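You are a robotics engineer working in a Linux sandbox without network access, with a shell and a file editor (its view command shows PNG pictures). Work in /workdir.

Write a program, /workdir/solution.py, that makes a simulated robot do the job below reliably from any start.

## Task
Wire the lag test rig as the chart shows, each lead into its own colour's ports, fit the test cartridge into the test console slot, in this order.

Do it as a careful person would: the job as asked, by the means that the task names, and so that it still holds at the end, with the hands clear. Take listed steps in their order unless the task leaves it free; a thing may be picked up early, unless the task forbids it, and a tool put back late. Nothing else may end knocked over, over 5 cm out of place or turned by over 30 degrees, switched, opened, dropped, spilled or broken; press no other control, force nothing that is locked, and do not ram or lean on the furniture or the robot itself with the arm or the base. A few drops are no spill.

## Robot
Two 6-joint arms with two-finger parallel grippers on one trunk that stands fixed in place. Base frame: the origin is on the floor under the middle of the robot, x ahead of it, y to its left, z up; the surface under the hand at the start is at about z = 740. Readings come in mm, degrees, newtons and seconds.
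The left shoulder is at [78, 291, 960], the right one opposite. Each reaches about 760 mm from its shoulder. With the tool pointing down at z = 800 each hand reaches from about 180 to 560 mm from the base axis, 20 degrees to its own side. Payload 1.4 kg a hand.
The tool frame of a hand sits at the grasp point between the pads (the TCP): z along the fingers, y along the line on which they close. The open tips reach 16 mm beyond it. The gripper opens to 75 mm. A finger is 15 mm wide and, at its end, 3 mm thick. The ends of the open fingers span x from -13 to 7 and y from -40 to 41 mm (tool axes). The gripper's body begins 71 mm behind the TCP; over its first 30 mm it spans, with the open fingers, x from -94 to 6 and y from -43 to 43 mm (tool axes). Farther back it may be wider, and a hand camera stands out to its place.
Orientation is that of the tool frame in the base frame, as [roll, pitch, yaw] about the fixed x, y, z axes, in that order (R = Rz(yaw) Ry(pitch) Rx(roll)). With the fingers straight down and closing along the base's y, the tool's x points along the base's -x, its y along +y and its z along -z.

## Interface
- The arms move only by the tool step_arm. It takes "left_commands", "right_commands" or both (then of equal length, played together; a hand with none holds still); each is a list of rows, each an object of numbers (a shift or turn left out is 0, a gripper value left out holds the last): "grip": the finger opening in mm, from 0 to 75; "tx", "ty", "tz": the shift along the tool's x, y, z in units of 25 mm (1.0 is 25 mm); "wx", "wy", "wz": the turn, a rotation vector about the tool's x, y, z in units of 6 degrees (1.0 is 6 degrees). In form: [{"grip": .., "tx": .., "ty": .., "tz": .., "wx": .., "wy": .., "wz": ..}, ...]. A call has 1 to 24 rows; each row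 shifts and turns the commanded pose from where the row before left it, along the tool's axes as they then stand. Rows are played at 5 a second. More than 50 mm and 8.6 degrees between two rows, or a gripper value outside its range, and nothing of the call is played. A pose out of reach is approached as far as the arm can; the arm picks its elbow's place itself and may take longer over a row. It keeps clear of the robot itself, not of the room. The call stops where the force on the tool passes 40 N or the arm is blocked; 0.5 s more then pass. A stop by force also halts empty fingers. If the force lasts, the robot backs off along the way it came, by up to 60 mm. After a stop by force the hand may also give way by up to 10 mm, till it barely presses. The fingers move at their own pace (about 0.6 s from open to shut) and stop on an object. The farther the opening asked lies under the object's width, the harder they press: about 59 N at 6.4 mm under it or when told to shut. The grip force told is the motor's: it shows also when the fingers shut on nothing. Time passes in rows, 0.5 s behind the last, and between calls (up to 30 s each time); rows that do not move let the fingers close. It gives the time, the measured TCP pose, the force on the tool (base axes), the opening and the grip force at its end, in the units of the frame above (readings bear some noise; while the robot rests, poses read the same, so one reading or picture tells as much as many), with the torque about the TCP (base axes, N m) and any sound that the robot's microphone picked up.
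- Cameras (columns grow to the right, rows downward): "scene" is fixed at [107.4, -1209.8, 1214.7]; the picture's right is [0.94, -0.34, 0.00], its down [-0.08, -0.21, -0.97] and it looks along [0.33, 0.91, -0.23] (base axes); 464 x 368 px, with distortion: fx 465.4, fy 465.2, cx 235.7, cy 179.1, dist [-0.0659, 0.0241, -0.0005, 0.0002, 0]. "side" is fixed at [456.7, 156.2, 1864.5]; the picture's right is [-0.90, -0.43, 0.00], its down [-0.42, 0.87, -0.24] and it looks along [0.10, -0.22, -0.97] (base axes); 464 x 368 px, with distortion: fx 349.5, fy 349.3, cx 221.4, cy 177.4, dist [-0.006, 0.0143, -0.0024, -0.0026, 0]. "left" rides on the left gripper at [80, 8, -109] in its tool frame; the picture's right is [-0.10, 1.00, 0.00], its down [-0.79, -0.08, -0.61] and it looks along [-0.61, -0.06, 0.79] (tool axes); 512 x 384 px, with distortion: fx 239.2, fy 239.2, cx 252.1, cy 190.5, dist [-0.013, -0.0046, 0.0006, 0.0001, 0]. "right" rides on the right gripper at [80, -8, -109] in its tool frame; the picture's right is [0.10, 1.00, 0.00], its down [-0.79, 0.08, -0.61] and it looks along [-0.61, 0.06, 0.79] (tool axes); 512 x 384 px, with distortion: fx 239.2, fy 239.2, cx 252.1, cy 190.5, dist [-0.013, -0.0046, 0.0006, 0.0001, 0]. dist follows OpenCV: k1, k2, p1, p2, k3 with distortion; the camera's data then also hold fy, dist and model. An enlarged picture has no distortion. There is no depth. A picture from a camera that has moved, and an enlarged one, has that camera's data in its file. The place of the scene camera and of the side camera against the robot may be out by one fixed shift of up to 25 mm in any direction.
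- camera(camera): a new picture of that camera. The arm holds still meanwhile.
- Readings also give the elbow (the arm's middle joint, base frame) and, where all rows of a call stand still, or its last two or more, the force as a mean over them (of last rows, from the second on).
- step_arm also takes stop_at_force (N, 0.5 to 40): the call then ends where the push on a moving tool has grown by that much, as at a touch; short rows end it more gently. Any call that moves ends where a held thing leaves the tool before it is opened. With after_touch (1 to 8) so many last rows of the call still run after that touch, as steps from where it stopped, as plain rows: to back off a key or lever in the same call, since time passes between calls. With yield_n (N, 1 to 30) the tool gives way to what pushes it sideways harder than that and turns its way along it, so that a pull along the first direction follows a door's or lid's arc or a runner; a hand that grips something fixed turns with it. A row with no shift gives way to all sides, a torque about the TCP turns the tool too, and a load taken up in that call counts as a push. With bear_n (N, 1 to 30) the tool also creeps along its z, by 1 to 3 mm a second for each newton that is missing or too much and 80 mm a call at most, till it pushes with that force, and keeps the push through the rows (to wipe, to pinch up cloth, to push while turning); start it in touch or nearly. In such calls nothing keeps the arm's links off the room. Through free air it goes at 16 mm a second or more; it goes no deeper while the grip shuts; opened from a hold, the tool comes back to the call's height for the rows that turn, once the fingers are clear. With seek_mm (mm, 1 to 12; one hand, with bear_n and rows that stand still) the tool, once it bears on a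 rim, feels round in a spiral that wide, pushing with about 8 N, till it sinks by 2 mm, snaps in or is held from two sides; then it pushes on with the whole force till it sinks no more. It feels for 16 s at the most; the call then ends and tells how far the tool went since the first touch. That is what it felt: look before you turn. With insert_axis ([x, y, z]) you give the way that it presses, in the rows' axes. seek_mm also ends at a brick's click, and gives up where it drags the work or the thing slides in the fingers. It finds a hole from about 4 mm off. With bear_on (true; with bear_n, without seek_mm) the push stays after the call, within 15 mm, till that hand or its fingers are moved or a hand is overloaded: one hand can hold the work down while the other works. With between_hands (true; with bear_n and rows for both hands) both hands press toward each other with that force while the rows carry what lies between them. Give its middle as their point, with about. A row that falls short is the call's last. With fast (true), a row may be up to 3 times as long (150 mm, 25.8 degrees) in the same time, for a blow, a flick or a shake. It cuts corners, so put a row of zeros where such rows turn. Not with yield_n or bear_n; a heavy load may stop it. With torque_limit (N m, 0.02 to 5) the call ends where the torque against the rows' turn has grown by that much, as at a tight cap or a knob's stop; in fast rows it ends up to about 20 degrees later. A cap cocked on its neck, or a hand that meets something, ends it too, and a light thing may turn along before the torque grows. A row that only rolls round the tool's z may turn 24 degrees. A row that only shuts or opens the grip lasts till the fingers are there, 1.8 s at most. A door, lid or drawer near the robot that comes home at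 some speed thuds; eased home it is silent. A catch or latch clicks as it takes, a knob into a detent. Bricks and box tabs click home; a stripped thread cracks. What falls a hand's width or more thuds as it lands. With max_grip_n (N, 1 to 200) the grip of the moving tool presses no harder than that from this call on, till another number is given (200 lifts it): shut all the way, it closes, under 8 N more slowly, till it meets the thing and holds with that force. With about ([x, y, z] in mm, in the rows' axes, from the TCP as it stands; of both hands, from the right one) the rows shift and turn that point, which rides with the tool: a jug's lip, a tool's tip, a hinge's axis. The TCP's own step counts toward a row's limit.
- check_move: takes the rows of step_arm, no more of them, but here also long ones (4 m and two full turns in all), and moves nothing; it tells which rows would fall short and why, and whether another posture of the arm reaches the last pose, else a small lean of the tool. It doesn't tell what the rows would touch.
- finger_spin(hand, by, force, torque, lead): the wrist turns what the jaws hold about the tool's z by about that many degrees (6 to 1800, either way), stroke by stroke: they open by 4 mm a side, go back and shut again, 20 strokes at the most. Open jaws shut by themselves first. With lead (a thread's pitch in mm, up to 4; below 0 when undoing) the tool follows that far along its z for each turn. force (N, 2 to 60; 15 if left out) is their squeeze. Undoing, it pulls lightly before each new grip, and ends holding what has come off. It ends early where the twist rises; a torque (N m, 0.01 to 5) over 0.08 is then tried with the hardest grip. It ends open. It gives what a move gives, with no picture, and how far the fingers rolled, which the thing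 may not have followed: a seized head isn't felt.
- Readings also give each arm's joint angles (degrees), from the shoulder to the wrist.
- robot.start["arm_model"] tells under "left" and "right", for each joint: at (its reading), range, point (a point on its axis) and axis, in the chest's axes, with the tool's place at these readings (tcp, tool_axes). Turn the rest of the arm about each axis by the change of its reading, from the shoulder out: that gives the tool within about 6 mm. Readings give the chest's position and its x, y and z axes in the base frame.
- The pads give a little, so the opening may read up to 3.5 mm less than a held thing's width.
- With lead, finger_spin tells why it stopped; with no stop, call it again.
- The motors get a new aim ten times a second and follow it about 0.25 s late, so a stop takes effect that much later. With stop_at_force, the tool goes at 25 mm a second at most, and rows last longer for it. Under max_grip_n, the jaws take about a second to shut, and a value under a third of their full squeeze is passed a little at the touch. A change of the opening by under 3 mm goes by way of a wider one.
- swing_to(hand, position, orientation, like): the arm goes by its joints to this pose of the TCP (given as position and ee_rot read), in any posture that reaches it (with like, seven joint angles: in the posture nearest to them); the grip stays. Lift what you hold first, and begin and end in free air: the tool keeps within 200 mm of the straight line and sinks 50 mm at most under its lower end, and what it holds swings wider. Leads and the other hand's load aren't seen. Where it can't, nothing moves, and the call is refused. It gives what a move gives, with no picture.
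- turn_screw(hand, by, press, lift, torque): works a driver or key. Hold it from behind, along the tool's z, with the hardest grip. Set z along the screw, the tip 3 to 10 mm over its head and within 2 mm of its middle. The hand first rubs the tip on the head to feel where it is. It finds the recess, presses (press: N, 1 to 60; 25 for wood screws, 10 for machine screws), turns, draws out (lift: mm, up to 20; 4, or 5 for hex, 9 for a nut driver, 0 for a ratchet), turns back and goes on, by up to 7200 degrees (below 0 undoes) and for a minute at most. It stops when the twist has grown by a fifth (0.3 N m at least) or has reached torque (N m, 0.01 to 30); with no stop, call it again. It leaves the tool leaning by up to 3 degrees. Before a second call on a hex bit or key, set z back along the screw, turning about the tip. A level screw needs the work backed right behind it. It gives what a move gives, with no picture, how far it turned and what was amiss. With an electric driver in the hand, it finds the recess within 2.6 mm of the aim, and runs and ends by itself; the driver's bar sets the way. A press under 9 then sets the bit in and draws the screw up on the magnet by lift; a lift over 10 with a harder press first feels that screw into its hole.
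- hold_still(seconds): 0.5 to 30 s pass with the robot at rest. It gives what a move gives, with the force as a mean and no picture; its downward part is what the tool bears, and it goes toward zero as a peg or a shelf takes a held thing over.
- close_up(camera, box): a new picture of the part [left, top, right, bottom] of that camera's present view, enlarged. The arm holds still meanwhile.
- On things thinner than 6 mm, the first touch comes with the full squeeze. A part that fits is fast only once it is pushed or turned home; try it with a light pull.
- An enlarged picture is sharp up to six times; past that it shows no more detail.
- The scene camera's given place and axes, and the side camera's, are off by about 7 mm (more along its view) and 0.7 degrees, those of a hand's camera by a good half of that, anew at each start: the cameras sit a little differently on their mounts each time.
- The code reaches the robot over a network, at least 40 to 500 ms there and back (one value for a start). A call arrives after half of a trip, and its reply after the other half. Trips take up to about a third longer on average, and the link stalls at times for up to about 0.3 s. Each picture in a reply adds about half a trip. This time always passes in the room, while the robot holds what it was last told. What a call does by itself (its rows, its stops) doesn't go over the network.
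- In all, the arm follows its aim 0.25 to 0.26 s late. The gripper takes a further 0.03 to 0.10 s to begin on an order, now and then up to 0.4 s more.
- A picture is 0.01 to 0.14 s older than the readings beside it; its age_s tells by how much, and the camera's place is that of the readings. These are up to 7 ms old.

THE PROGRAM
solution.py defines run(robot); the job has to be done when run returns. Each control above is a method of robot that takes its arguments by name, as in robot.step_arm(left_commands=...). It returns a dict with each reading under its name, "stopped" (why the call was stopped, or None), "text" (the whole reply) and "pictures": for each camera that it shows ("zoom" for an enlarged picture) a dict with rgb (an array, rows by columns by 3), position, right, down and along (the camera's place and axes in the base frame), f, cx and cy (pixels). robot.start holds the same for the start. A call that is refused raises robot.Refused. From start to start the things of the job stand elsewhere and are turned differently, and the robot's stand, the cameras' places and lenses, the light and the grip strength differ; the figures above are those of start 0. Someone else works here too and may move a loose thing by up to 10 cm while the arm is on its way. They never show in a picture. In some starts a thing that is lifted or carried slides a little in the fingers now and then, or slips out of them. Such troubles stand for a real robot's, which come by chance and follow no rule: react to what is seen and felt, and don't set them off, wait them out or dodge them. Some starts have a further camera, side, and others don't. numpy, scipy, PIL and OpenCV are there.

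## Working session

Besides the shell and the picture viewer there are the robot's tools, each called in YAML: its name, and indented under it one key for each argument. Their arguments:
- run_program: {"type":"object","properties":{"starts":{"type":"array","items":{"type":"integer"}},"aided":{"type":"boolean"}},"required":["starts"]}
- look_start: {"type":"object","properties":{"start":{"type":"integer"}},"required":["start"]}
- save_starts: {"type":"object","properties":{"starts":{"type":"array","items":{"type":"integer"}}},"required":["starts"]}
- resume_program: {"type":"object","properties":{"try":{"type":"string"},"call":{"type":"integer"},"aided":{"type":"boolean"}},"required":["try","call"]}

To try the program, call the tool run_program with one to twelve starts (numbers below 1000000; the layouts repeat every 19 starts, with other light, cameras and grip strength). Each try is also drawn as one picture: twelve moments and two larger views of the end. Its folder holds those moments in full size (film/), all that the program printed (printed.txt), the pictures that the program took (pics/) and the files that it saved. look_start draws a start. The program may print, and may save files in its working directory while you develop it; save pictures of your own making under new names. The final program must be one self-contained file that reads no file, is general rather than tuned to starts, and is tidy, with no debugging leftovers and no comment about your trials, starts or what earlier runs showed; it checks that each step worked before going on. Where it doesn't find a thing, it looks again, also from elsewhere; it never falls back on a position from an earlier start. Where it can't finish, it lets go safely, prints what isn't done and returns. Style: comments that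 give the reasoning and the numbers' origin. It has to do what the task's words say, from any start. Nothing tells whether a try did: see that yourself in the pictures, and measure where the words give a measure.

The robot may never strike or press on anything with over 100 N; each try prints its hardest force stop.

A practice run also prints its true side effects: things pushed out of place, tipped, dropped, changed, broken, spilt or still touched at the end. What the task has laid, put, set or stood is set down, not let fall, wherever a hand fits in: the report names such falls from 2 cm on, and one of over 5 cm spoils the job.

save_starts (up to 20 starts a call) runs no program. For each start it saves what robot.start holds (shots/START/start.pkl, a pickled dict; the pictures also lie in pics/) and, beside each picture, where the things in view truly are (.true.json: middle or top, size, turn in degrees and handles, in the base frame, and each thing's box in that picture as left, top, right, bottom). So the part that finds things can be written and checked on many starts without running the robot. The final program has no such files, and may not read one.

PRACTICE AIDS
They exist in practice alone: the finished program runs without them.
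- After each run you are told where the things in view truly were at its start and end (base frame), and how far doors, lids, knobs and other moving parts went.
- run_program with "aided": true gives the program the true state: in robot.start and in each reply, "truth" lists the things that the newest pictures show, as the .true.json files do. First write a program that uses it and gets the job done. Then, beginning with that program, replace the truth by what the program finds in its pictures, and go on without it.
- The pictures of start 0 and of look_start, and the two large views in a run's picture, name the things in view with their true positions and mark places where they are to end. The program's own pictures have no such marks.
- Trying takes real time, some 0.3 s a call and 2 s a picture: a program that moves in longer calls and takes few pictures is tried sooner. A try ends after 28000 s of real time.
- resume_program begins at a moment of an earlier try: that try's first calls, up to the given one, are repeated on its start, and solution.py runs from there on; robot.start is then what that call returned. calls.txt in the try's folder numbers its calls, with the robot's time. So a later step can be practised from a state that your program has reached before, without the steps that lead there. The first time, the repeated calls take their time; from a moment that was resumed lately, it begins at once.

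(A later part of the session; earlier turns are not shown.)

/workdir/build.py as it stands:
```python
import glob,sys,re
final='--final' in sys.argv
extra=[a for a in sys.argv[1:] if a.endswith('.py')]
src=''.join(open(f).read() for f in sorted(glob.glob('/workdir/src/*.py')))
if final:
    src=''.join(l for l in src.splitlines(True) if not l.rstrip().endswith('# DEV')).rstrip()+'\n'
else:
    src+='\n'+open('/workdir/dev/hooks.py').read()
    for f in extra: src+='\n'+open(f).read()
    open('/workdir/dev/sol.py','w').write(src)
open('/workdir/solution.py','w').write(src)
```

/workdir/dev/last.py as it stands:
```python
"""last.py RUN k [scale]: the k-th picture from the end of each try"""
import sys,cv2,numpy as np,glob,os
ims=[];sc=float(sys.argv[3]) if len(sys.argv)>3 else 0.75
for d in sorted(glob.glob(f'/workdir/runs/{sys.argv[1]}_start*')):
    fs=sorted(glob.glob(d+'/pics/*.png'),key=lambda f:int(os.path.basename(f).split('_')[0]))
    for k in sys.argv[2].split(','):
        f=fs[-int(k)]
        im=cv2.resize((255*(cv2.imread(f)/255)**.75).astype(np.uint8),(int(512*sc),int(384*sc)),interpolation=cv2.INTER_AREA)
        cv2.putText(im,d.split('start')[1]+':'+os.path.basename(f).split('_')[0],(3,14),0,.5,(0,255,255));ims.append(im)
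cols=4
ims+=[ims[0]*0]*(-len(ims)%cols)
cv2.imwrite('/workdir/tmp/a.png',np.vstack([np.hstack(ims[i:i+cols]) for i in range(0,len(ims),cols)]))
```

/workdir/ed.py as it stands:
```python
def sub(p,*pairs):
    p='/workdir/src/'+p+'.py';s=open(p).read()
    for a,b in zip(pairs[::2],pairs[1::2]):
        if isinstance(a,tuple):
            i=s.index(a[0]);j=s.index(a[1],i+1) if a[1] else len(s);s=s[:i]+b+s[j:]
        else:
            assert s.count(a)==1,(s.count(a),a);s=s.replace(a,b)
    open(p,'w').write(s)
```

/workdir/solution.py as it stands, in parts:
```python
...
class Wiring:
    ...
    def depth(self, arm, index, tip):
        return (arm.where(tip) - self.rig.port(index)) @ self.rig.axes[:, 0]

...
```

```bash
cd /workdir && grep -n "heard" src/*.py | head -20 && python3 - <<'EOF'
import sys;sys.path.insert(0,'dev');sys.path.insert(0,'.')
from ed import sub
sub('p_wire', '''        """Press harder and harder, shaking the joints out of their friction, till the port snaps."""
        arm.heard = ""
        for force in (8, 11, 13, 15, 17, 19, 21, 23):
''', '''        """Press harder and harder, shaking the joints out of their friction, till the port snaps.

        The catch may take 2 mm before the plug's shoulder meets the port, so one more press follows.
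        """
        arm.heard = ""
        for force in (8, 11, 13, 15, 17, 19, 21, 23):
            caught = "snap" in arm.heard
''')
sub('p_wire', '''            if "snap" in arm.heard or self.depth(arm, index, tip) < 2.5 or excess > 1.15:
''', '''            if caught or self.depth(arm, index, tip) < 2.5 or excess > 1.15:
''')
EOF
python3 build.py --final && python3 dev/lint.py && diff final_v3.py solution.py; cp solution.py final_v4.py; cp -r src src_v9; python3 -c "
for s in range(70015,70034): print(s, s%19, end='; ')"
```

```text
src/b_arm.py:69:        self.heard, self.in_step, self.squeezing = "", True, False
src/b_arm.py:172:        self.heard += str(reply.get("heard", ""))
src/p_wire.py:288:        arm.heard = ""
src/p_wire.py:294:            log("push", force, (arm.where(tip) - self.rig.port(index)) @ self.rig.axes, arm.heard)  # DEV
src/p_wire.py:295:            if "snap" in arm.heard or self.depth(arm, index, tip) < 2.5 or excess > 1.15:
src/p_wire.py:297:        depth = PIN_LENGTH if "snap" in arm.heard else min(self.depth(arm, index, tip), HOME - 1)
src/r_fit.py:182:            arm.heard = ""
src/r_fit.py:258:            log("press", force, arm.where(FINGERTIP) - top, arm.heard, arm.force)  # DEV
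src/r_fit.py:260:            if slid_off or "snap" in arm.heard and force >= 10:
src/r_fit.py:264:        self.home = self.seat()[0] < (2 if "snap" in arm.heard else min(height - 0.9, 1))
unused global PIN
unused global COLLAR
unused global RELIEF
UNDEFINED attempt trouble
default never overridden __init__ loose
2242 lines; over 120: []
1819c1819,1822
<         """Press harder and harder, shaking the joints out of their friction, till the port snaps."""
---
>         """Press harder and harder, shaking the joints out of their friction, till the port snaps.
> 
>         The catch may take 2 mm before the plug's shoulder meets the port, so one more press follows.
>         """
1821a1825
>             caught = "snap" in arm.heard
1826c1830
<             if "snap" in arm.heard or self.depth(arm, index, tip) < 2.5 or excess > 1.15:
---
>             if caught or self.depth(arm, index, tip) < 2.5 or excess > 1.15:
70015 0; 70016 1; 70017 2; 70018 3; 70019 4; 70020 5; 70021 6; 70022 7; 70023 8; 70024 9; 70025 10; 70026 11; 70027 12; 70028 13; 70029 14; 70030 15; 70031 16; 70032 17; 70033 18; 
```

run_program:
  starts: [70020,70021,70024,70028,70030,70031,70032,70016,70017,70023,70025,70027]

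```text
start 70020: the program ran to its end; ended at 1337 s after 749 calls; force stops 0; side effects: none; picture: runs/051_start70020/film.png
truly, at the start (base frame, mm): yellow lead middle [334.0, 267.0, 743.0]; yellow plug middle [448.0, 274.0, 746.0], turned -98.0 degrees; yellow plug middle [441.0, 228.0, 746.0], turned -98.0 degrees; white lead middle [371.0, 330.0, 745.0]; white plug middle [440.0, 425.0, 746.0], turned -65.0 degrees; white plug middle [459.0, 383.0, 746.0], turned -65.0 degrees; green lead middle [331.0, 36.0, 744.0]; green plug middle [430.0, 83.0, 746.0], turned -79.0 degrees; green plug middle [448.0, 45.0, 746.0], turned -77.0 degrees; blue lead middle [324.0, 176.0, 743.0]; blue plug middle [439.0, 172.0, 746.0], turned -104.0 degrees; blue plug middle [428.0, 127.0, 746.0], turned -104.0 degrees; red lead middle [350.0, 22.0, 745.0]; red plug middle [460.0, -10.0, 746.0], turned -115.0 degrees; red plug middle [442.0, -46.0, 746.0], turned -118.0 degrees; black lead middle [350.0, -284.0, 743.0]
truly, at the end (base frame, mm): yellow lead middle [393.0, 306.0, 758.0]; yellow plug middle [498.0, 388.0, 770.0], turned -90.0 degrees; yellow plug middle [498.0, 253.0, 770.0], turned -90.0 degrees; white lead middle [392.0, 288.0, 753.0]; white plug middle [498.0, 352.0, 770.0], turned -90.0 degrees; white plug middle [498.0, 219.0, 770.0], turned -91.0 degrees; green lead middle [392.0, 90.0, 756.0]; green plug middle [498.0, 169.0, 770.0], turned -90.0 degrees; green plug middle [498.0, 31.0, 770.0], turned -90.0 degrees; blue lead middle [391.0, 72.0, 758.0]; blue plug middle [498.0, 135.0, 770.0], turned -90.0 degrees; blue plug middle [498.0, -3.0, 770.0], turned -91.0 degrees; red lead middle [391.0, 29.0, 756.0];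 red plug middle [498.0, 101.0, 770.0], turned -90.0 degrees; red plug middle [498.0, -37.0, 770.0], turned -90.0 degrees; black lead middle [391.0, -170.0, 755.0]
All leads are wired and the cartridge is fitted.

start 70021: the program ran to its end; ended at 1178 s after 695 calls; force stops 0; side effects: none; picture: runs/051_start70021/film.png
truly, at the start (base frame, mm): yellow lead middle [351.0, 206.0, 744.0]; yellow plug middle [463.0, 223.0, 746.0], turned -92.0 degrees; yellow plug middle [463.0, 179.0, 746.0], turned -93.0 degrees; white lead middle [359.0, 258.0, 744.0]; white plug middle [468.0, 305.0, 746.0], turned -73.0 degrees; white plug middle [466.0, 266.0, 746.0], turned -70.0 degrees; green lead middle [321.0, 39.0, 743.0]; green plug middle [434.0, 25.0, 746.0], turned -109.0 degrees; green plug middle [420.0, -19.0, 746.0], turned -109.0 degrees; blue lead middle [406.0, 110.0, 743.0]; blue plug middle [518.0, 134.0, 746.0], turned -90.0 degrees; blue plug middle [518.0, 88.0, 746.0], turned -90.0 degrees; red lead middle [276.0, -112.0, 743.0]; red plug middle [387.0, -82.0, 746.0], turned -86.0 degrees; red plug middle [390.0, -127.0, 746.0], turned -86.0 degrees; black lead middle [293.0, -331.0, 743.0]
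truly, at the end (base frame, mm): yellow lead middle [441.0, 273.0, 757.0]; yellow plug middle [548.0, 338.0, 770.0], turned -90.0 degrees; yellow plug middle [548.0, 203.0, 770.0], turned -90.0 degrees; white lead middle [453.0, 234.0, 761.0]; white plug middle [548.0, 302.0, 770.0], turned 90.0 degrees; white plug middle [548.0, 169.0, 770.0], turned 90.0 degrees; green lead middle [441.0, 45.0, 756.0]; green plug middle [548.0, 119.0, 770.0], turned -89.0 degrees; green plug middle [548.0, -19.0, 770.0], turned -90.0 degrees; blue lead middle [443.0, 29.0, 755.0]; blue plug middle [548.0, 85.0, 770.0], turned -90.0 degrees; blue plug middle [548.0, -53.0, 770.0], turned -90.0 degrees; red lead middle [441.0, -15.0, 757.0]; red plug middle [548.0, 51.0, 770.0], turned -90.0 degrees; red plug middle [548.0, -87.0, 770.0], turned -91.0 degrees; black lead middle [440.0, -211.0, 755.0]
All leads are wired and the cartridge is fitted.

start 70024: the program ran to its end; ended at 1199 s after 677 calls; force stops 0; side effects: none; picture: runs/051_start70024/film.png
truly, at the start (base frame, mm): yellow lead middle [347.0, 239.0, 743.0]; yellow plug middle [456.0, 204.0, 746.0], turned -120.0 degrees; yellow plug middle [433.0, 164.0, 746.0], turned -120.0 degrees; white lead middle [395.0, 294.0, 743.0]; white plug middle [509.0, 299.0, 746.0], turned -99.0 degrees; white plug middle [502.0, 253.0, 746.0], turned -99.0 degrees; green lead middle [325.0, -26.0, 744.0]; green plug middle [429.0, 28.0, 746.0], turned -71.0 degrees; green plug middle [435.0, -15.0, 746.0], turned -75.0 degrees; blue lead middle [393.0, 135.0, 743.0]; blue plug middle [507.0, 136.0, 746.0], turned -101.0 degrees; blue plug middle [498.0, 91.0, 746.0], turned -101.0 degrees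; red lead middle [388.0, -63.0, 743.0]; red plug middle [503.0, -59.0, 746.0], turned -95.0 degrees; red plug middle [495.0, -104.0, 746.0], turned -101.0 degrees; black lead middle [302.0, -328.0, 743.0]
truly, at the end (base frame, mm): yellow lead middle [441.0, 259.0, 757.0]; yellow plug middle [548.0, 338.0, 770.0], turned -90.0 degrees; yellow plug middle [548.0, 203.0, 770.0], turned -90.0 degrees; white lead middle [441.0, 242.0, 756.0]; white plug middle [548.0, 302.0, 769.0], turned -90.0 degrees; white plug middle [548.0, 169.0, 770.0], turned -90.0 degrees; green lead middle [441.0, 43.0, 757.0]; green plug middle [548.0, 119.0, 770.0], turned -90.0 degrees; green plug middle [548.0, -19.0, 770.0], turned -90.0 degrees; blue lead middle [444.0, 31.0, 758.0]; blue plug middle [548.0, 85.0, 770.0], turned -90.0 degrees; blue plug middle [548.0, -53.0, 770.0], turned -90.0 degrees; red lead middle [440.0, -20.0, 757.0]; red plug middle [548.0, 51.0, 770.0], turned -89.0 degrees; red plug middle [548.0, -87.0, 770.0], turned -90.0 degrees; black lead middle [439.0, -203.0, 757.0]
All leads are wired and the cartridge is fitted.

start 70028: the program ran to its end; ended at 1256 s after 793 calls; force stops 0; side effects: none; picture: runs/051_start70028/film.png
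truly, at the start (base frame, mm): yellow lead middle [378.0, 179.0, 745.0]; yellow plug middle [466.0, 258.0, 746.0], turned -60.0 degrees; yellow plug middle [490.0, 202.0, 746.0], turned -63.0 degrees; white lead middle [327.0, 363.0, 743.0]; white plug middle [441.0, 353.0, 746.0], turned -107.0 degrees; white plug middle [428.0, 309.0, 746.0], turned -107.0 degrees; green lead middle [348.0, 22.0, 743.0]; green plug middle [455.0, 63.0, 746.0], turned -80.0 degrees; green plug middle [462.0, 18.0, 746.0], turned -80.0 degrees; blue lead middle [403.0, 188.0, 745.0]; blue plug middle [514.0, 165.0, 747.0], turned 88.0 degrees; blue plug middle [466.0, 106.0, 746.0], turned 27.0 degrees; red lead middle [364.0, -105.0, 748.0]; red plug middle [454.0, -35.0, 746.0], turned -67.0 degrees; red plug middle [472.0, -77.0, 746.0], turned -67.0 degrees; black lead middle [372.0, -327.0, 743.0]
truly, at the end (base frame, mm): yellow lead middle [441.0, 317.0, 756.0]; yellow plug middle [548.0, 388.0, 770.0], turned -90.0 degrees; yellow plug middle [548.0, 253.0, 770.0], turned -90.0 degrees; white lead middle [460.0, 242.0, 758.0]; white plug middle [548.0, 352.0, 770.0], turned -89.0 degrees; white plug middle [548.0, 219.0, 770.0], turned -89.0 degrees; green lead middle [441.0, 101.0, 758.0]; green plug middle [548.0, 169.0, 770.0], turned -90.0 degrees; green plug middle [548.0, 31.0, 770.0], turned -91.0 degrees; blue lead middle [467.0, 100.0, 760.0]; blue plug middle [548.0, 135.0, 770.0], turned 90.0 degrees; blue plug middle [548.0, -3.0, 770.0], turned 90.0 degrees; red lead middle [441.0, 29.0, 757.0]; red plug middle [548.0, 101.0, 770.0], turned -89.0 degrees; red plug middle [548.0, -37.0, 770.0], turned -90.0 degrees; black lead middle [441.0, -170.0, 755.0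]
next_plug: another lead has come up with the plug
All leads are wired and the cartridge is fitted.

start 70030: the program ran to its end; ended at 1061 s after 666 calls; force stops 0; side effects: none; picture: runs/051_start70030/film.png
truly, at the start (base frame, mm): yellow lead middle [364.0, 214.0, 743.0]; yellow plug middle [473.0, 250.0, 746.0], turned -83.0 degrees; yellow plug middle [478.0, 204.0, 746.0], turned -83.0 degrees; white lead middle [385.0, 340.0, 743.0]; white plug middle [498.0, 355.0, 746.0], turned -94.0 degrees; white plug middle [495.0, 309.0, 746.0], turned -94.0 degrees; green lead middle [315.0, 45.0, 744.0]; green plug middle [421.0, 89.0, 746.0], turned -85.0 degrees; green plug middle [431.0, 33.0, 746.0], turned -80.0 degrees; blue lead middle [373.0, 145.0, 743.0]; blue plug middle [484.0, 172.0, 746.0], turned -88.0 degrees; blue plug middle [485.0, 126.0, 746.0], turned -88.0 degrees; red lead middle [395.0, 79.0, 743.0]; red plug middle [511.0, 79.0, 746.0], turned -104.0 degrees; red plug middle [498.0, 35.0, 746.0], turned -97.0 degrees; black lead middle [242.0, -293.0, 742.0]
truly, at the end (base frame, mm): yellow lead middle [442.0, 307.0, 757.0]; yellow plug middle [548.0, 388.0, 770.0], turned -90.0 degrees; yellow plug middle [548.0, 253.0, 770.0], turned -90.0 degrees; white lead middle [441.0, 290.0, 756.0]; white plug middle [548.0, 352.0, 770.0], turned -90.0 degrees; white plug middle [548.0, 219.0, 770.0], turned -90.0 degrees; green lead middle [442.0, 87.0, 755.0]; green plug middle [548.0, 169.0, 769.0], turned -89.0 degrees; green plug middle [548.0, 31.0, 770.0], turned -89.0 degrees; blue lead middle [441.0, 73.0, 757.0]; blue plug middle [548.0, 135.0, 770.0], turned -90.0 degrees; blue plug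 middle [548.0, -3.0, 770.0], turned -90.0 degrees; red lead middle [441.0, 33.0, 757.0]; red plug middle [548.0, 101.0, 770.0], turned -90.0 degrees; red plug middle [548.0, -37.0, 770.0], turned -90.0 degrees; black lead middle [439.0, -154.0, 755.0]
next_plug: left arm: stopped in row 8 (left hand): the held thing left the tool; the commanded pose is now the measured one
All leads are wired and the cartridge is fitted.

start 70031: the program ran to its end; ended at 917 s after 602 calls; force stops 0; side effects: none; picture: runs/051_start70031/film.png
truly, at the start (base frame, mm): yellow lead middle [341.0, 240.0, 743.0]; yellow plug middle [450.0, 276.0, 746.0], turned -83.0 degrees; yellow plug middle [455.0, 230.0, 746.0], turned -83.0 degrees; white lead middle [307.0, 316.0, 743.0]; white plug middle [414.0, 356.0, 746.0], turned -81.0 degrees; white plug middle [421.0, 310.0, 746.0], turned -81.0 degrees; green lead middle [256.0, 15.0, 743.0]; green plug middle [358.0, 67.0, 746.0], turned -74.0 degrees; green plug middle [371.0, 20.0, 746.0], turned -76.0 degrees; blue lead middle [330.0, 167.0, 743.0]; blue plug middle [443.0, 183.0, 746.0], turned -93.0 degrees; blue plug middle [441.0, 137.0, 746.0], turned -93.0 degrees; red lead middle [346.0, 71.0, 743.0]; red plug middle [459.0, 55.0, 746.0], turned -110.0 degrees; red plug middle [444.0, 12.0, 746.0], turned -110.0 degrees; black lead middle [281.0, -234.0, 743.0]
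truly, at the end (base frame, mm): yellow lead middle [392.0, 309.0, 758.0]; yellow plug middle [498.0, 388.0, 770.0], turned -90.0 degrees; yellow plug middle [498.0, 253.0, 770.0], turned -90.0 degrees; white lead middle [391.0, 292.0, 756.0]; white plug middle [498.0, 352.0, 770.0], turned -90.0 degrees; white plug middle [498.0, 219.0, 770.0], turned -90.0 degrees; green lead middle [392.0, 85.0, 757.0]; green plug middle [498.0, 169.0, 770.0], turned -90.0 degrees; green plug middle [498.0, 31.0, 770.0], turned -89.0 degrees; blue lead middle [391.0, 72.0, 756.0]; blue plug middle [498.0, 135.0, 770.0], turned -90.0 degrees; blue plug middle [498.0, -3.0, 770.0], turned -91.0 degrees; red lead middle [391.0, 34.0, 756.0]; red plug middle [498.0, 101.0, 770.0], turned -90.0 degrees; red plug middle [498.0, -37.0, 770.0], turned -90.0 degrees; black lead middle [390.0, -167.0, 757.0]
All leads are wired and the cartridge is fitted.

start 70032: the program ran to its end; ended at 1229 s after 687 calls; force stops 0; side effects: none; picture: runs/051_start70032/film.png
truly, at the start (base frame, mm): yellow lead middle [272.0, 215.0, 743.0]; yellow plug middle [387.0, 215.0, 746.0], turned -102.0 degrees; yellow plug middle [377.0, 170.0, 746.0], turned -102.0 degrees; white lead middle [306.0, 324.0, 743.0]; white plug middle [418.0, 301.0, 746.0], turned -113.0 degrees; white plug middle [400.0, 259.0, 746.0], turned -113.0 degrees; green lead middle [332.0, -66.0, 743.0]; green plug middle [416.0, 12.0, 746.0], turned -58.0 degrees; green plug middle [440.0, -28.0, 746.0], turned -60.0 degrees; blue lead middle [273.0, 41.0, 743.0]; blue plug middle [364.0, 109.0, 746.0], turned -65.0 degrees; blue plug middle [384.0, 68.0, 746.0], turned -65.0 degrees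; red lead middle [278.0, -122.0, 744.0]; red plug middle [369.0, -53.0, 746.0], turned -60.0 degrees; red plug middle [388.0, -93.0, 746.0], turned -65.0 degrees; black lead middle [329.0, -196.0, 747.0]
truly, at the end (base frame, mm): yellow lead middle [392.0, 259.0, 758.0]; yellow plug middle [498.0, 338.0, 770.0], turned -90.0 degrees; yellow plug middle [498.0, 203.0, 770.0], turned -90.0 degrees; white lead middle [391.0, 242.0, 757.0]; white plug middle [498.0, 302.0, 770.0], turned -90.0 degrees; white plug middle [498.0, 169.0, 770.0], turned -90.0 degrees; green lead middle [392.0, 40.0, 755.0]; green plug middle [498.0, 119.0, 770.0], turned -89.0 degrees; green plug middle [498.0, -19.0, 770.0], turned -90.0 degrees; blue lead middle [391.0, 26.0, 758.0]; blue plug middle [498.0, 85.0, 770.0], turned -89.0 degrees; blue plug middle [498.0, -53.0, 770.0], turned -90.0 degrees; red lead middle [392.0, -27.0, 756.0]; red plug middle [498.0, 51.0, 770.0], turned -90.0 degrees; red plug middle [498.0, -87.0, 770.0], turned -90.0 degrees; black lead middle [402.0, -226.0, 764.0]
All leads are wired and the cartridge is fitted.

start 70016: the program ran to its end; ended at 1142 s after 685 calls; force stops 0; side effects: none; picture: runs/051_start70016/film.png
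truly, at the start (base frame, mm): yellow lead middle [363.0, 225.0, 743.0]; yellow plug middle [478.0, 224.0, 746.0], turned -102.0 degrees; yellow plug middle [468.0, 179.0, 746.0], turned -102.0 degrees; white lead middle [385.0, 330.0, 743.0]; white plug middle [482.0, 387.0, 746.0], turned -70.0 degrees; white plug middle [498.0, 344.0, 746.0], turned -70.0 degrees; green lead middle [308.0, 5.0, 745.0]; green plug middle [421.0, 25.0, 746.0], turned -84.0 degrees; green plug middle [418.0, -16.0, 746.0], turned -95.0 degrees; blue lead middle [390.0, 22.0, 744.0]; blue plug middle [488.0, 79.0, 746.0], turned -72.0 degrees; blue plug middle [505.0, 36.0, 746.0], turned -73.0 degrees; red lead middle [272.0, -57.0, 743.0]; red plug middle [384.0, -74.0, 746.0], turned -107.0 degrees; red plug middle [371.0, -115.0, 746.0], turned -110.0 degrees; black lead middle [252.0, -216.0, 743.0]
truly, at the end (base frame, mm): yellow lead middle [441.0, 268.0, 757.0]; yellow plug middle [548.0, 338.0, 770.0], turned -90.0 degrees; yellow plug middle [548.0, 203.0, 770.0], turned -90.0 degrees; white lead middle [443.0, 251.0, 755.0]; white plug middle [548.0, 302.0, 770.0], turned -90.0 degrees; white plug middle [548.0, 169.0, 770.0], turned -90.0 degrees; green lead middle [441.0, 51.0, 757.0]; green plug middle [548.0, 119.0, 770.0], turned -90.0 degrees; green plug middle [548.0, -19.0, 770.0], turned -90.0 degrees; blue lead middle [441.0, 15.0, 756.0]; blue plug middle [548.0, 85.0, 770.0], turned -90.0 degrees; blue plug middle [548.0, -53.0, 770.0], turned -90.0 degrees; red lead middle [441.0, -16.0, 758.0]; red plug middle [548.0, 51.0, 770.0], turned -90.0 degrees; red plug middle [548.0, -87.0, 770.0], turned -90.0 degrees; black lead middle [440.0, -202.0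, 757.0]
next_plug: the fingers have shut beside the black lead, or on more than it
All leads are wired and the cartridge is fitted.

start 70017: the program ran to its end; ended at 1241 s after 809 calls; force stops 0; side effects: none; picture: runs/051_start70017/film.png
truly, at the start (base frame, mm): yellow lead middle [367.0, 194.0, 743.0]; yellow plug middle [479.0, 217.0, 746.0], turned -90.0 degrees; yellow plug middle [479.0, 171.0, 746.0], turned -90.0 degrees; white lead middle [403.0, 440.0, 738.0]; white plug middle [508.0, 393.0, 746.0], turned -126.0 degrees; white plug middle [480.0, 356.0, 746.0], turned -127.0 degrees; green lead middle [329.0, 43.0, 743.0]; green plug middle [443.0, 33.0, 746.0], turned -106.0 degrees; green plug middle [430.0, -11.0, 746.0], turned -106.0 degrees; blue lead middle [305.0, 133.0, 743.0]; blue plug middle [419.0, 130.0, 746.0], turned -103.0 degrees; blue plug middle [409.0, 85.0, 746.0], turned -103.0 degrees; red lead middle [357.0, -122.0, 744.0]; red plug middle [454.0, -65.0, 746.0], turned -71.0 degrees; red plug middle [469.0, -108.0, 746.0], turned -71.0 degrees; black lead middle [411.0, -368.0, 743.0]
truly, at the end (base frame, mm): yellow lead middle [443.0, 258.0, 756.0]; yellow plug middle [548.0, 338.0, 770.0], turned -90.0 degrees; yellow plug middle [548.0, 203.0, 770.0], turned -90.0 degrees; white lead middle [441.0, 241.0, 756.0]; white plug middle [548.0, 302.0, 770.0], turned -91.0 degrees; white plug middle [548.0, 169.0, 770.0], turned -90.0 degrees; green lead middle [442.0, 41.0, 755.0]; green plug middle [548.0, 119.0, 770.0], turned -90.0 degrees; green plug middle [548.0, -19.0, 770.0], turned -90.0 degrees; blue lead middle [442.0, 27.0, 758.0]; blue plug middle [548.0, 85.0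, 770.0], turned -90.0 degrees; blue plug middle [548.0, -53.0, 770.0], turned -90.0 degrees; red lead middle [469.0, -52.0, 764.0]; red plug middle [548.0, 51.0, 770.0], turned 91.0 degrees; red plug middle [548.0, -87.0, 770.0], turned 90.0 degrees; black lead middle [439.0, -202.0, 754.0]
next_plug: the fingers have shut beside the blue lead, or on more than it
All leads are wired and the cartridge is fitted.

start 70023: the program ran to its end; ended at 1136 s after 724 calls; force stops 0; side effects: none; picture: runs/051_start70023/film.png
truly, at the start (base frame, mm): yellow lead middle [370.0, 193.0, 743.0]; yellow plug middle [481.0, 219.0, 746.0], turned -88.0 degrees; yellow plug middle [482.0, 173.0, 746.0], turned -88.0 degrees; white lead middle [339.0, 310.0, 743.0]; white plug middle [447.0, 355.0, 746.0], turned -91.0 degrees; white plug middle [446.0, 309.0, 746.0], turned -91.0 degrees; green lead middle [330.0, 32.0, 743.0]; green plug middle [443.0, 19.0, 746.0], turned -108.0 degrees; green plug middle [429.0, -25.0, 746.0], turned -108.0 degrees; blue lead middle [384.0, 120.0, 743.0]; blue plug middle [497.0, 135.0, 746.0], turned -94.0 degrees; blue plug middle [494.0, 89.0, 746.0], turned -94.0 degrees; red lead middle [393.0, -138.0, 743.0]; red plug middle [479.0, -68.0, 746.0], turned -69.0 degrees; red plug middle [511.0, -116.0, 746.0], turned -66.0 degrees; black lead middle [399.0, -250.0, 743.0]
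truly, at the end (base frame, mm): yellow lead middle [444.0, 253.0, 756.0]; yellow plug middle [548.0, 338.0, 770.0], turned -90.0 degrees; yellow plug middle [548.0, 203.0, 770.0], turned -90.0 degrees; white lead middle [442.0, 230.0, 756.0]; white plug middle [548.0, 302.0, 770.0], turned -90.0 degrees; white plug middle [548.0, 169.0, 770.0], turned -90.0 degrees; green lead middle [442.0, 41.0, 756.0]; green plug middle [548.0, 119.0, 770.0], turned -89.0 degrees; green plug middle [548.0, -19.0, 770.0], turned -90.0 degrees; blue lead middle [442.0, 23.0, 757.0]; blue plug middle [548.0, 85.0, 770.0], turned -90.0 degrees; blue plug middle [548.0, -53.0, 770.0], turned -90.0 degrees; red lead middle [441.0, -19.0, 756.0]; red plug middle [548.0, 51.0, 770.0], turned -89.0 degrees; red plug middle [548.0, -87.0, 770.0], turned -90.0 degrees; black lead middle [440.0, -215.0, 760.0]
All leads are wired and the cartridge is fitted.

start 70025: the program ran to its end; ended at 1039 s after 651 calls; force stops 0; side effects: none; picture: runs/051_start70025/film.png
truly, at the start (base frame, mm): yellow lead middle [392.0, 116.0, 743.0]; yellow plug middle [495.0, 166.0, 746.0], turned -76.0 degrees; yellow plug middle [507.0, 121.0, 746.0], turned -76.0 degrees; white lead middle [373.0, 225.0, 743.0]; white plug middle [484.0, 253.0, 746.0], turned -88.0 degrees; white plug middle [486.0, 207.0, 746.0], turned -88.0 degrees; green lead middle [332.0, -35.0, 743.0]; green plug middle [444.0, -9.0, 746.0], turned -88.0 degrees; green plug middle [445.0, -55.0, 746.0], turned -88.0 degrees; blue lead middle [274.0, 151.0, 743.0]; blue plug middle [386.0, 177.0, 746.0], turned -88.0 degrees; blue plug middle [387.0, 130.0, 746.0], turned -90.0 degrees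; red lead middle [359.0, -168.0, 743.0]; red plug middle [467.0, -129.0, 746.0], turned -82.0 degrees; red plug middle [474.0, -174.0, 746.0], turned -82.0 degrees; black lead middle [395.0, -426.0, 743.0]
truly, at the end (base frame, mm): yellow lead middle [442.0, 207.0, 758.0]; yellow plug middle [548.0, 288.0, 770.0], turned -90.0 degrees; yellow plug middle [548.0, 153.0, 770.0], turned -90.0 degrees; white lead middle [441.0, 191.0, 756.0]; white plug middle [548.0, 252.0, 770.0], turned -90.0 degrees; white plug middle [548.0, 119.0, 770.0], turned -90.0 degrees; green lead middle [441.0, 0.0, 755.0]; green plug middle [548.0, 69.0, 770.0], turned -90.0 degrees; green plug middle [548.0, -69.0, 770.0], turned -90.0 degrees; blue lead middle [441.0, -39.0, 757.0]; blue plug middle [548.0, 35.0, 770.0], turned -90.0 degrees; blue plug middle [548.0, -103.0, 770.0], turned -90.0 degrees; red lead middle [441.0, -68.0, 756.0]; red plug middle [548.0, 1.0, 770.0], turned -90.0 degrees; red plug middle [548.0, -137.0, 770.0], turned -90.0 degrees; black lead middle [439.0, -257.0, 756.0]
All leads are wired and the cartridge is fitted.

start 70027: the program ran to its end; ended at 1124 s after 724 calls; force stops 0; side effects: none; picture: runs/051_start70027/film.png
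truly, at the start (base frame, mm): yellow lead middle [268.0, 214.0, 743.0]; yellow plug middle [377.0, 250.0, 746.0], turned -83.0 degrees; yellow plug middle [382.0, 205.0, 746.0], turned -83.0 degrees; white lead middle [259.0, 296.0, 743.0]; white plug middle [362.0, 347.0, 746.0], turned -75.0 degrees; white plug middle [373.0, 302.0, 746.0], turned -75.0 degrees; green lead middle [268.0, 95.0, 743.0]; green plug middle [381.0, 79.0, 746.0], turned -110.0 degrees; green plug middle [365.0, 35.0, 746.0], turned -110.0 degrees; blue lead middle [348.0, 143.0, 743.0]; blue plug middle [462.0, 140.0, 746.0], turned -103.0 degrees; blue plug middle [452.0, 95.0, 746.0], turned -103.0 degrees; red lead middle [284.0, -9.0, 743.0]; red plug middle [397.0, -28.0, 746.0], turned -111.0 degrees; red plug middle [380.0, -71.0, 746.0], turned -111.0 degrees; black lead middle [357.0, -341.0, 743.0]
truly, at the end (base frame, mm): yellow lead middle [391.0, 323.0, 756.0]; yellow plug middle [498.0, 388.0, 770.0], turned -90.0 degrees; yellow plug middle [498.0, 253.0, 770.0], turned -90.0 degrees; white lead middle [392.0, 282.0, 753.0]; white plug middle [498.0, 352.0, 770.0], turned -90.0 degrees; white plug middle [498.0, 219.0, 770.0], turned -90.0 degrees; green lead middle [392.0, 89.0, 757.0]; green plug middle [498.0, 169.0, 770.0], turned -90.0 degrees; green plug middle [498.0, 31.0, 770.0], turned -90.0 degrees; blue lead middle [391.0, 72.0, 756.0]; blue plug middle [498.0, 135.0, 770.0], turned -90.0 degrees; blue plug middle [498.0, -3.0, 770.0], turned -91.0 degrees; red lead middle [390.0, 34.0, 758.0]; red plug middle [498.0, 101.0, 770.0], turned -90.0 degrees; red plug middle [498.0, -37.0, 770.0], turned -90.0 degrees; black lead middle [389.0, -154.0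, 757.0]
All leads are wired and the cartridge is fitted.
```

```bash
cd /workdir && cmp final_v4.py solution.py && echo same && python3 dev/last.py 051 1 && cp tmp/a.png tmp/last051.png && cat dev/ends.py && python3 dev/ends.py 051 && cp tmp/a.png tmp/ends051.png
```

```text
same
"""ends.py RUN: the last wide picture that shows the orange meter, and (c.png) the picture of the left ports"""
import sys,cv2,numpy as np,glob,os,json
ims=[]
for d in sorted(glob.glob(f'/workdir/runs/{sys.argv[1]}_start*')):
    fs=sorted(glob.glob(d+'/pics/*.png'),key=lambda f:int(os.path.basename(f).split('_')[0]))
    wide=[f for f in fs if 400<json.load(open(f[:-3]+'json'))['f']<470]
    f=wide[-12];print(d[-5:],[os.path.basename(w).split('_')[0] for w in wide[-12:]])
    im=cv2.resize((255*(cv2.imread(f)/255)**.7).astype(np.uint8),(512,384))[130:330]
    cv2.putText(im,d.split('start')[1]+':'+os.path.basename(f).split('_')[0],(3,14),0,.5,(0,255,255));ims.append(im)
cv2.imwrite('/workdir/tmp/a.png',np.vstack([np.hstack(ims[i:i+3]) for i in range(0,len(ims),3)]))
70016 ['684', '686', '688', '690', '692', '694', '697', '699', '702', '704', '706', '708']
70017 ['806', '809', '811', '813', '815', '817', '820', '822', '824', '826', '828', '830']
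70020 ['747', '749', '751', '753', '755', '757', '760', '762', '764', '767', '769', '771']
70021 ['675', '677', '679', '681', '684', '686', '689', '691', '693', '695', '697', '699']
70023 ['723', '725', '727', '729', '731', '733', '736', '738', '740', '742', '745', '747']
70024 ['673', '675', '677', '679', '681', '683', '686', '688', '690', '692', '694', '696']
70025 ['650', '652', '654', '656', '658', '660', '663', '666', '668', '670', '672', '674']
70027 ['720', '722', '724', '726', '728', '730', '733', '735', '737', '739', '741', '743']
70028 ['791', '793', '795', '797', '799', '801', '804', '806', '808', '810', '813', '815']
70030 ['659', '661', '663', '665', '667', '669', '672', '674', '676', '679', '681', '683']
70031 ['583', '585', '587', '589', '591', '593', '597', '599', '601', '603', '605', '607']
70032 ['684', '687', '689', '691', '693', '695', '698', '700', '702', '704', '706', '708']
```

View /workdir/tmp/last051.png

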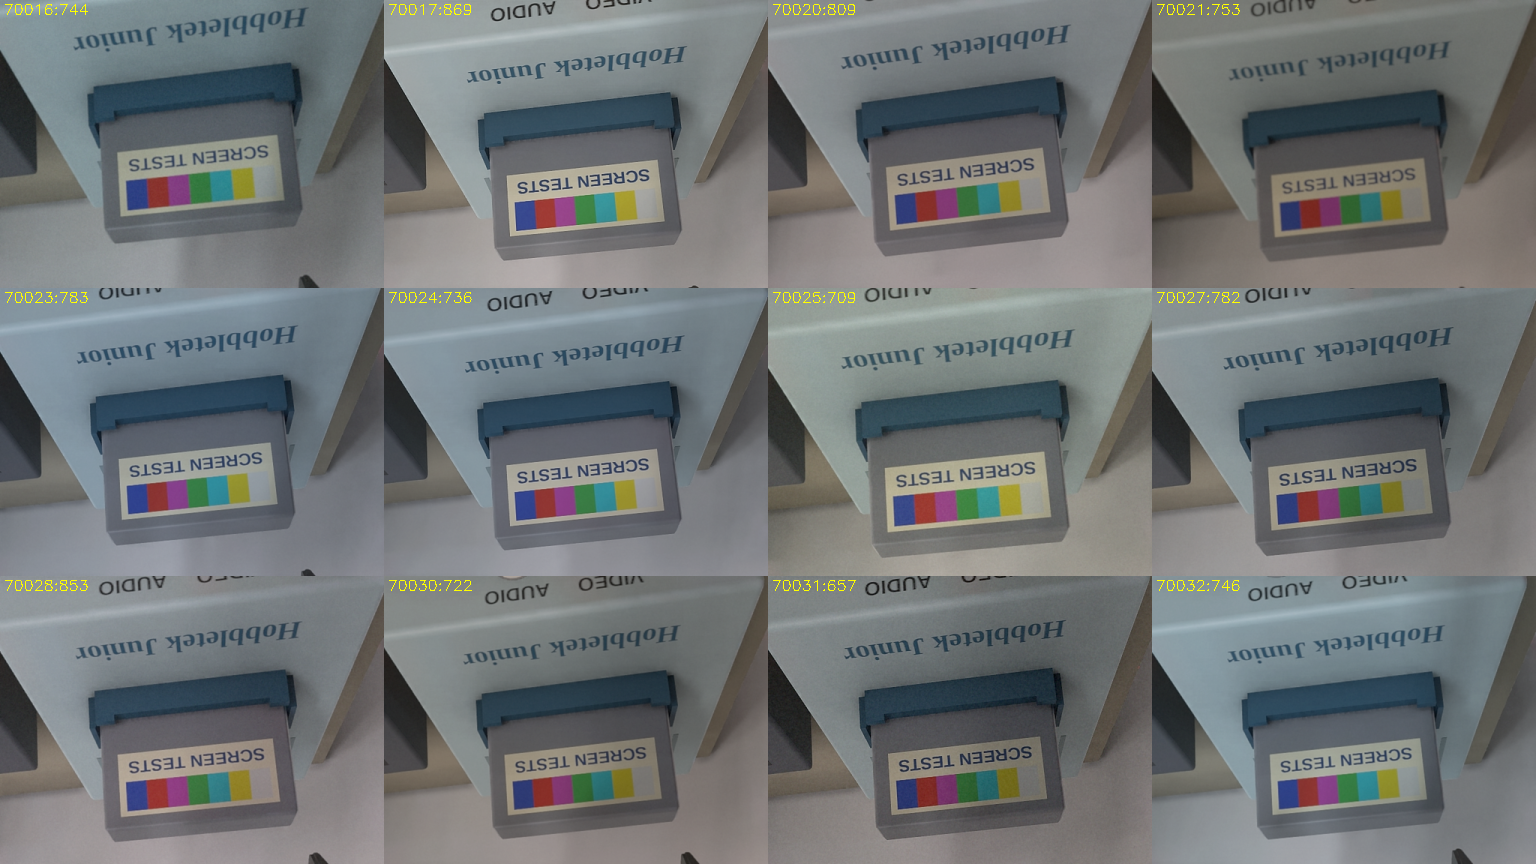

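View /workdir/tmp/ends051.png

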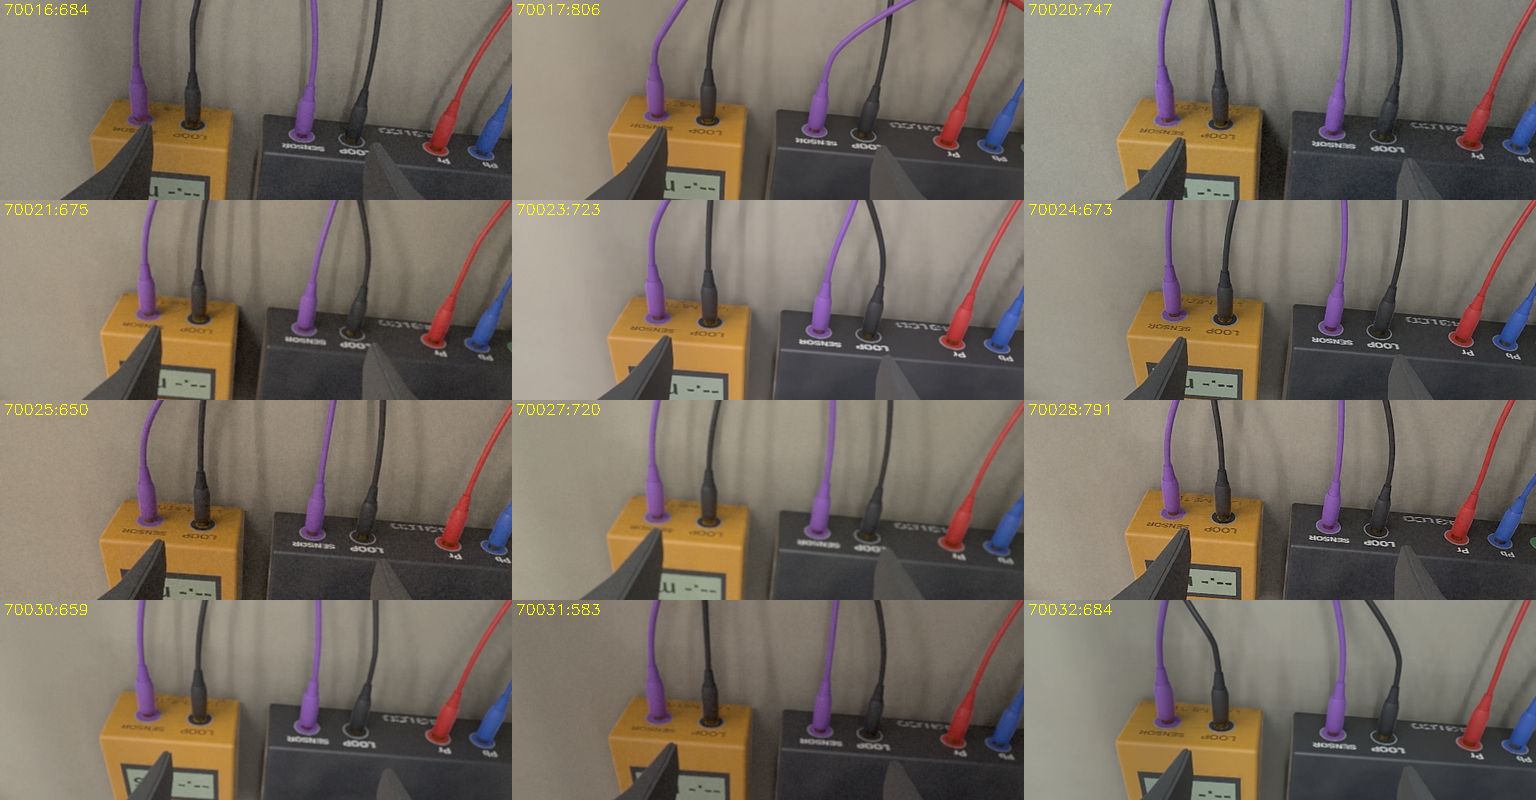

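```bash
cd /workdir && cmp solution.py runs/051_start70020/solution.py && echo "same as tried" && python3 -m py_compile solution.py && grep -nE "DEV|\bopen\(|pickle|truth|\blog\(|ckpt|dbg\(|imwrite|np\.load|np\.save" solution.py; grep -nE "^(import|from) " solution.py; grep -n "print(" solution.py; cat runs/051_start*/printed.txt | sort | uniq -c
```

```text
same as tried
12:import collections
13:import contextlib
14:import functools
15:import itertools
17:import cv2
18:import numpy as np
19:from scipy import ndimage
20:from scipy.spatial import ConvexHull, cKDTree
1243:                print(f"{step.__name__}: {trouble}")
2241:    print("Not done: " + "; ".join(undone) if undone else "All leads are wired and the cartridge is fitted.")
     12 All leads are wired and the cartridge is fitted.
      1 next_plug: another lead has come up with the plug
      1 next_plug: left arm: stopped in row 8 (left hand): the held thing left the tool; the commanded pose is now the measured one
      1 next_plug: the fingers have shut beside the black lead, or on more than it
      1 next_plug: the fingers have shut beside the blue lead, or on more than it
```

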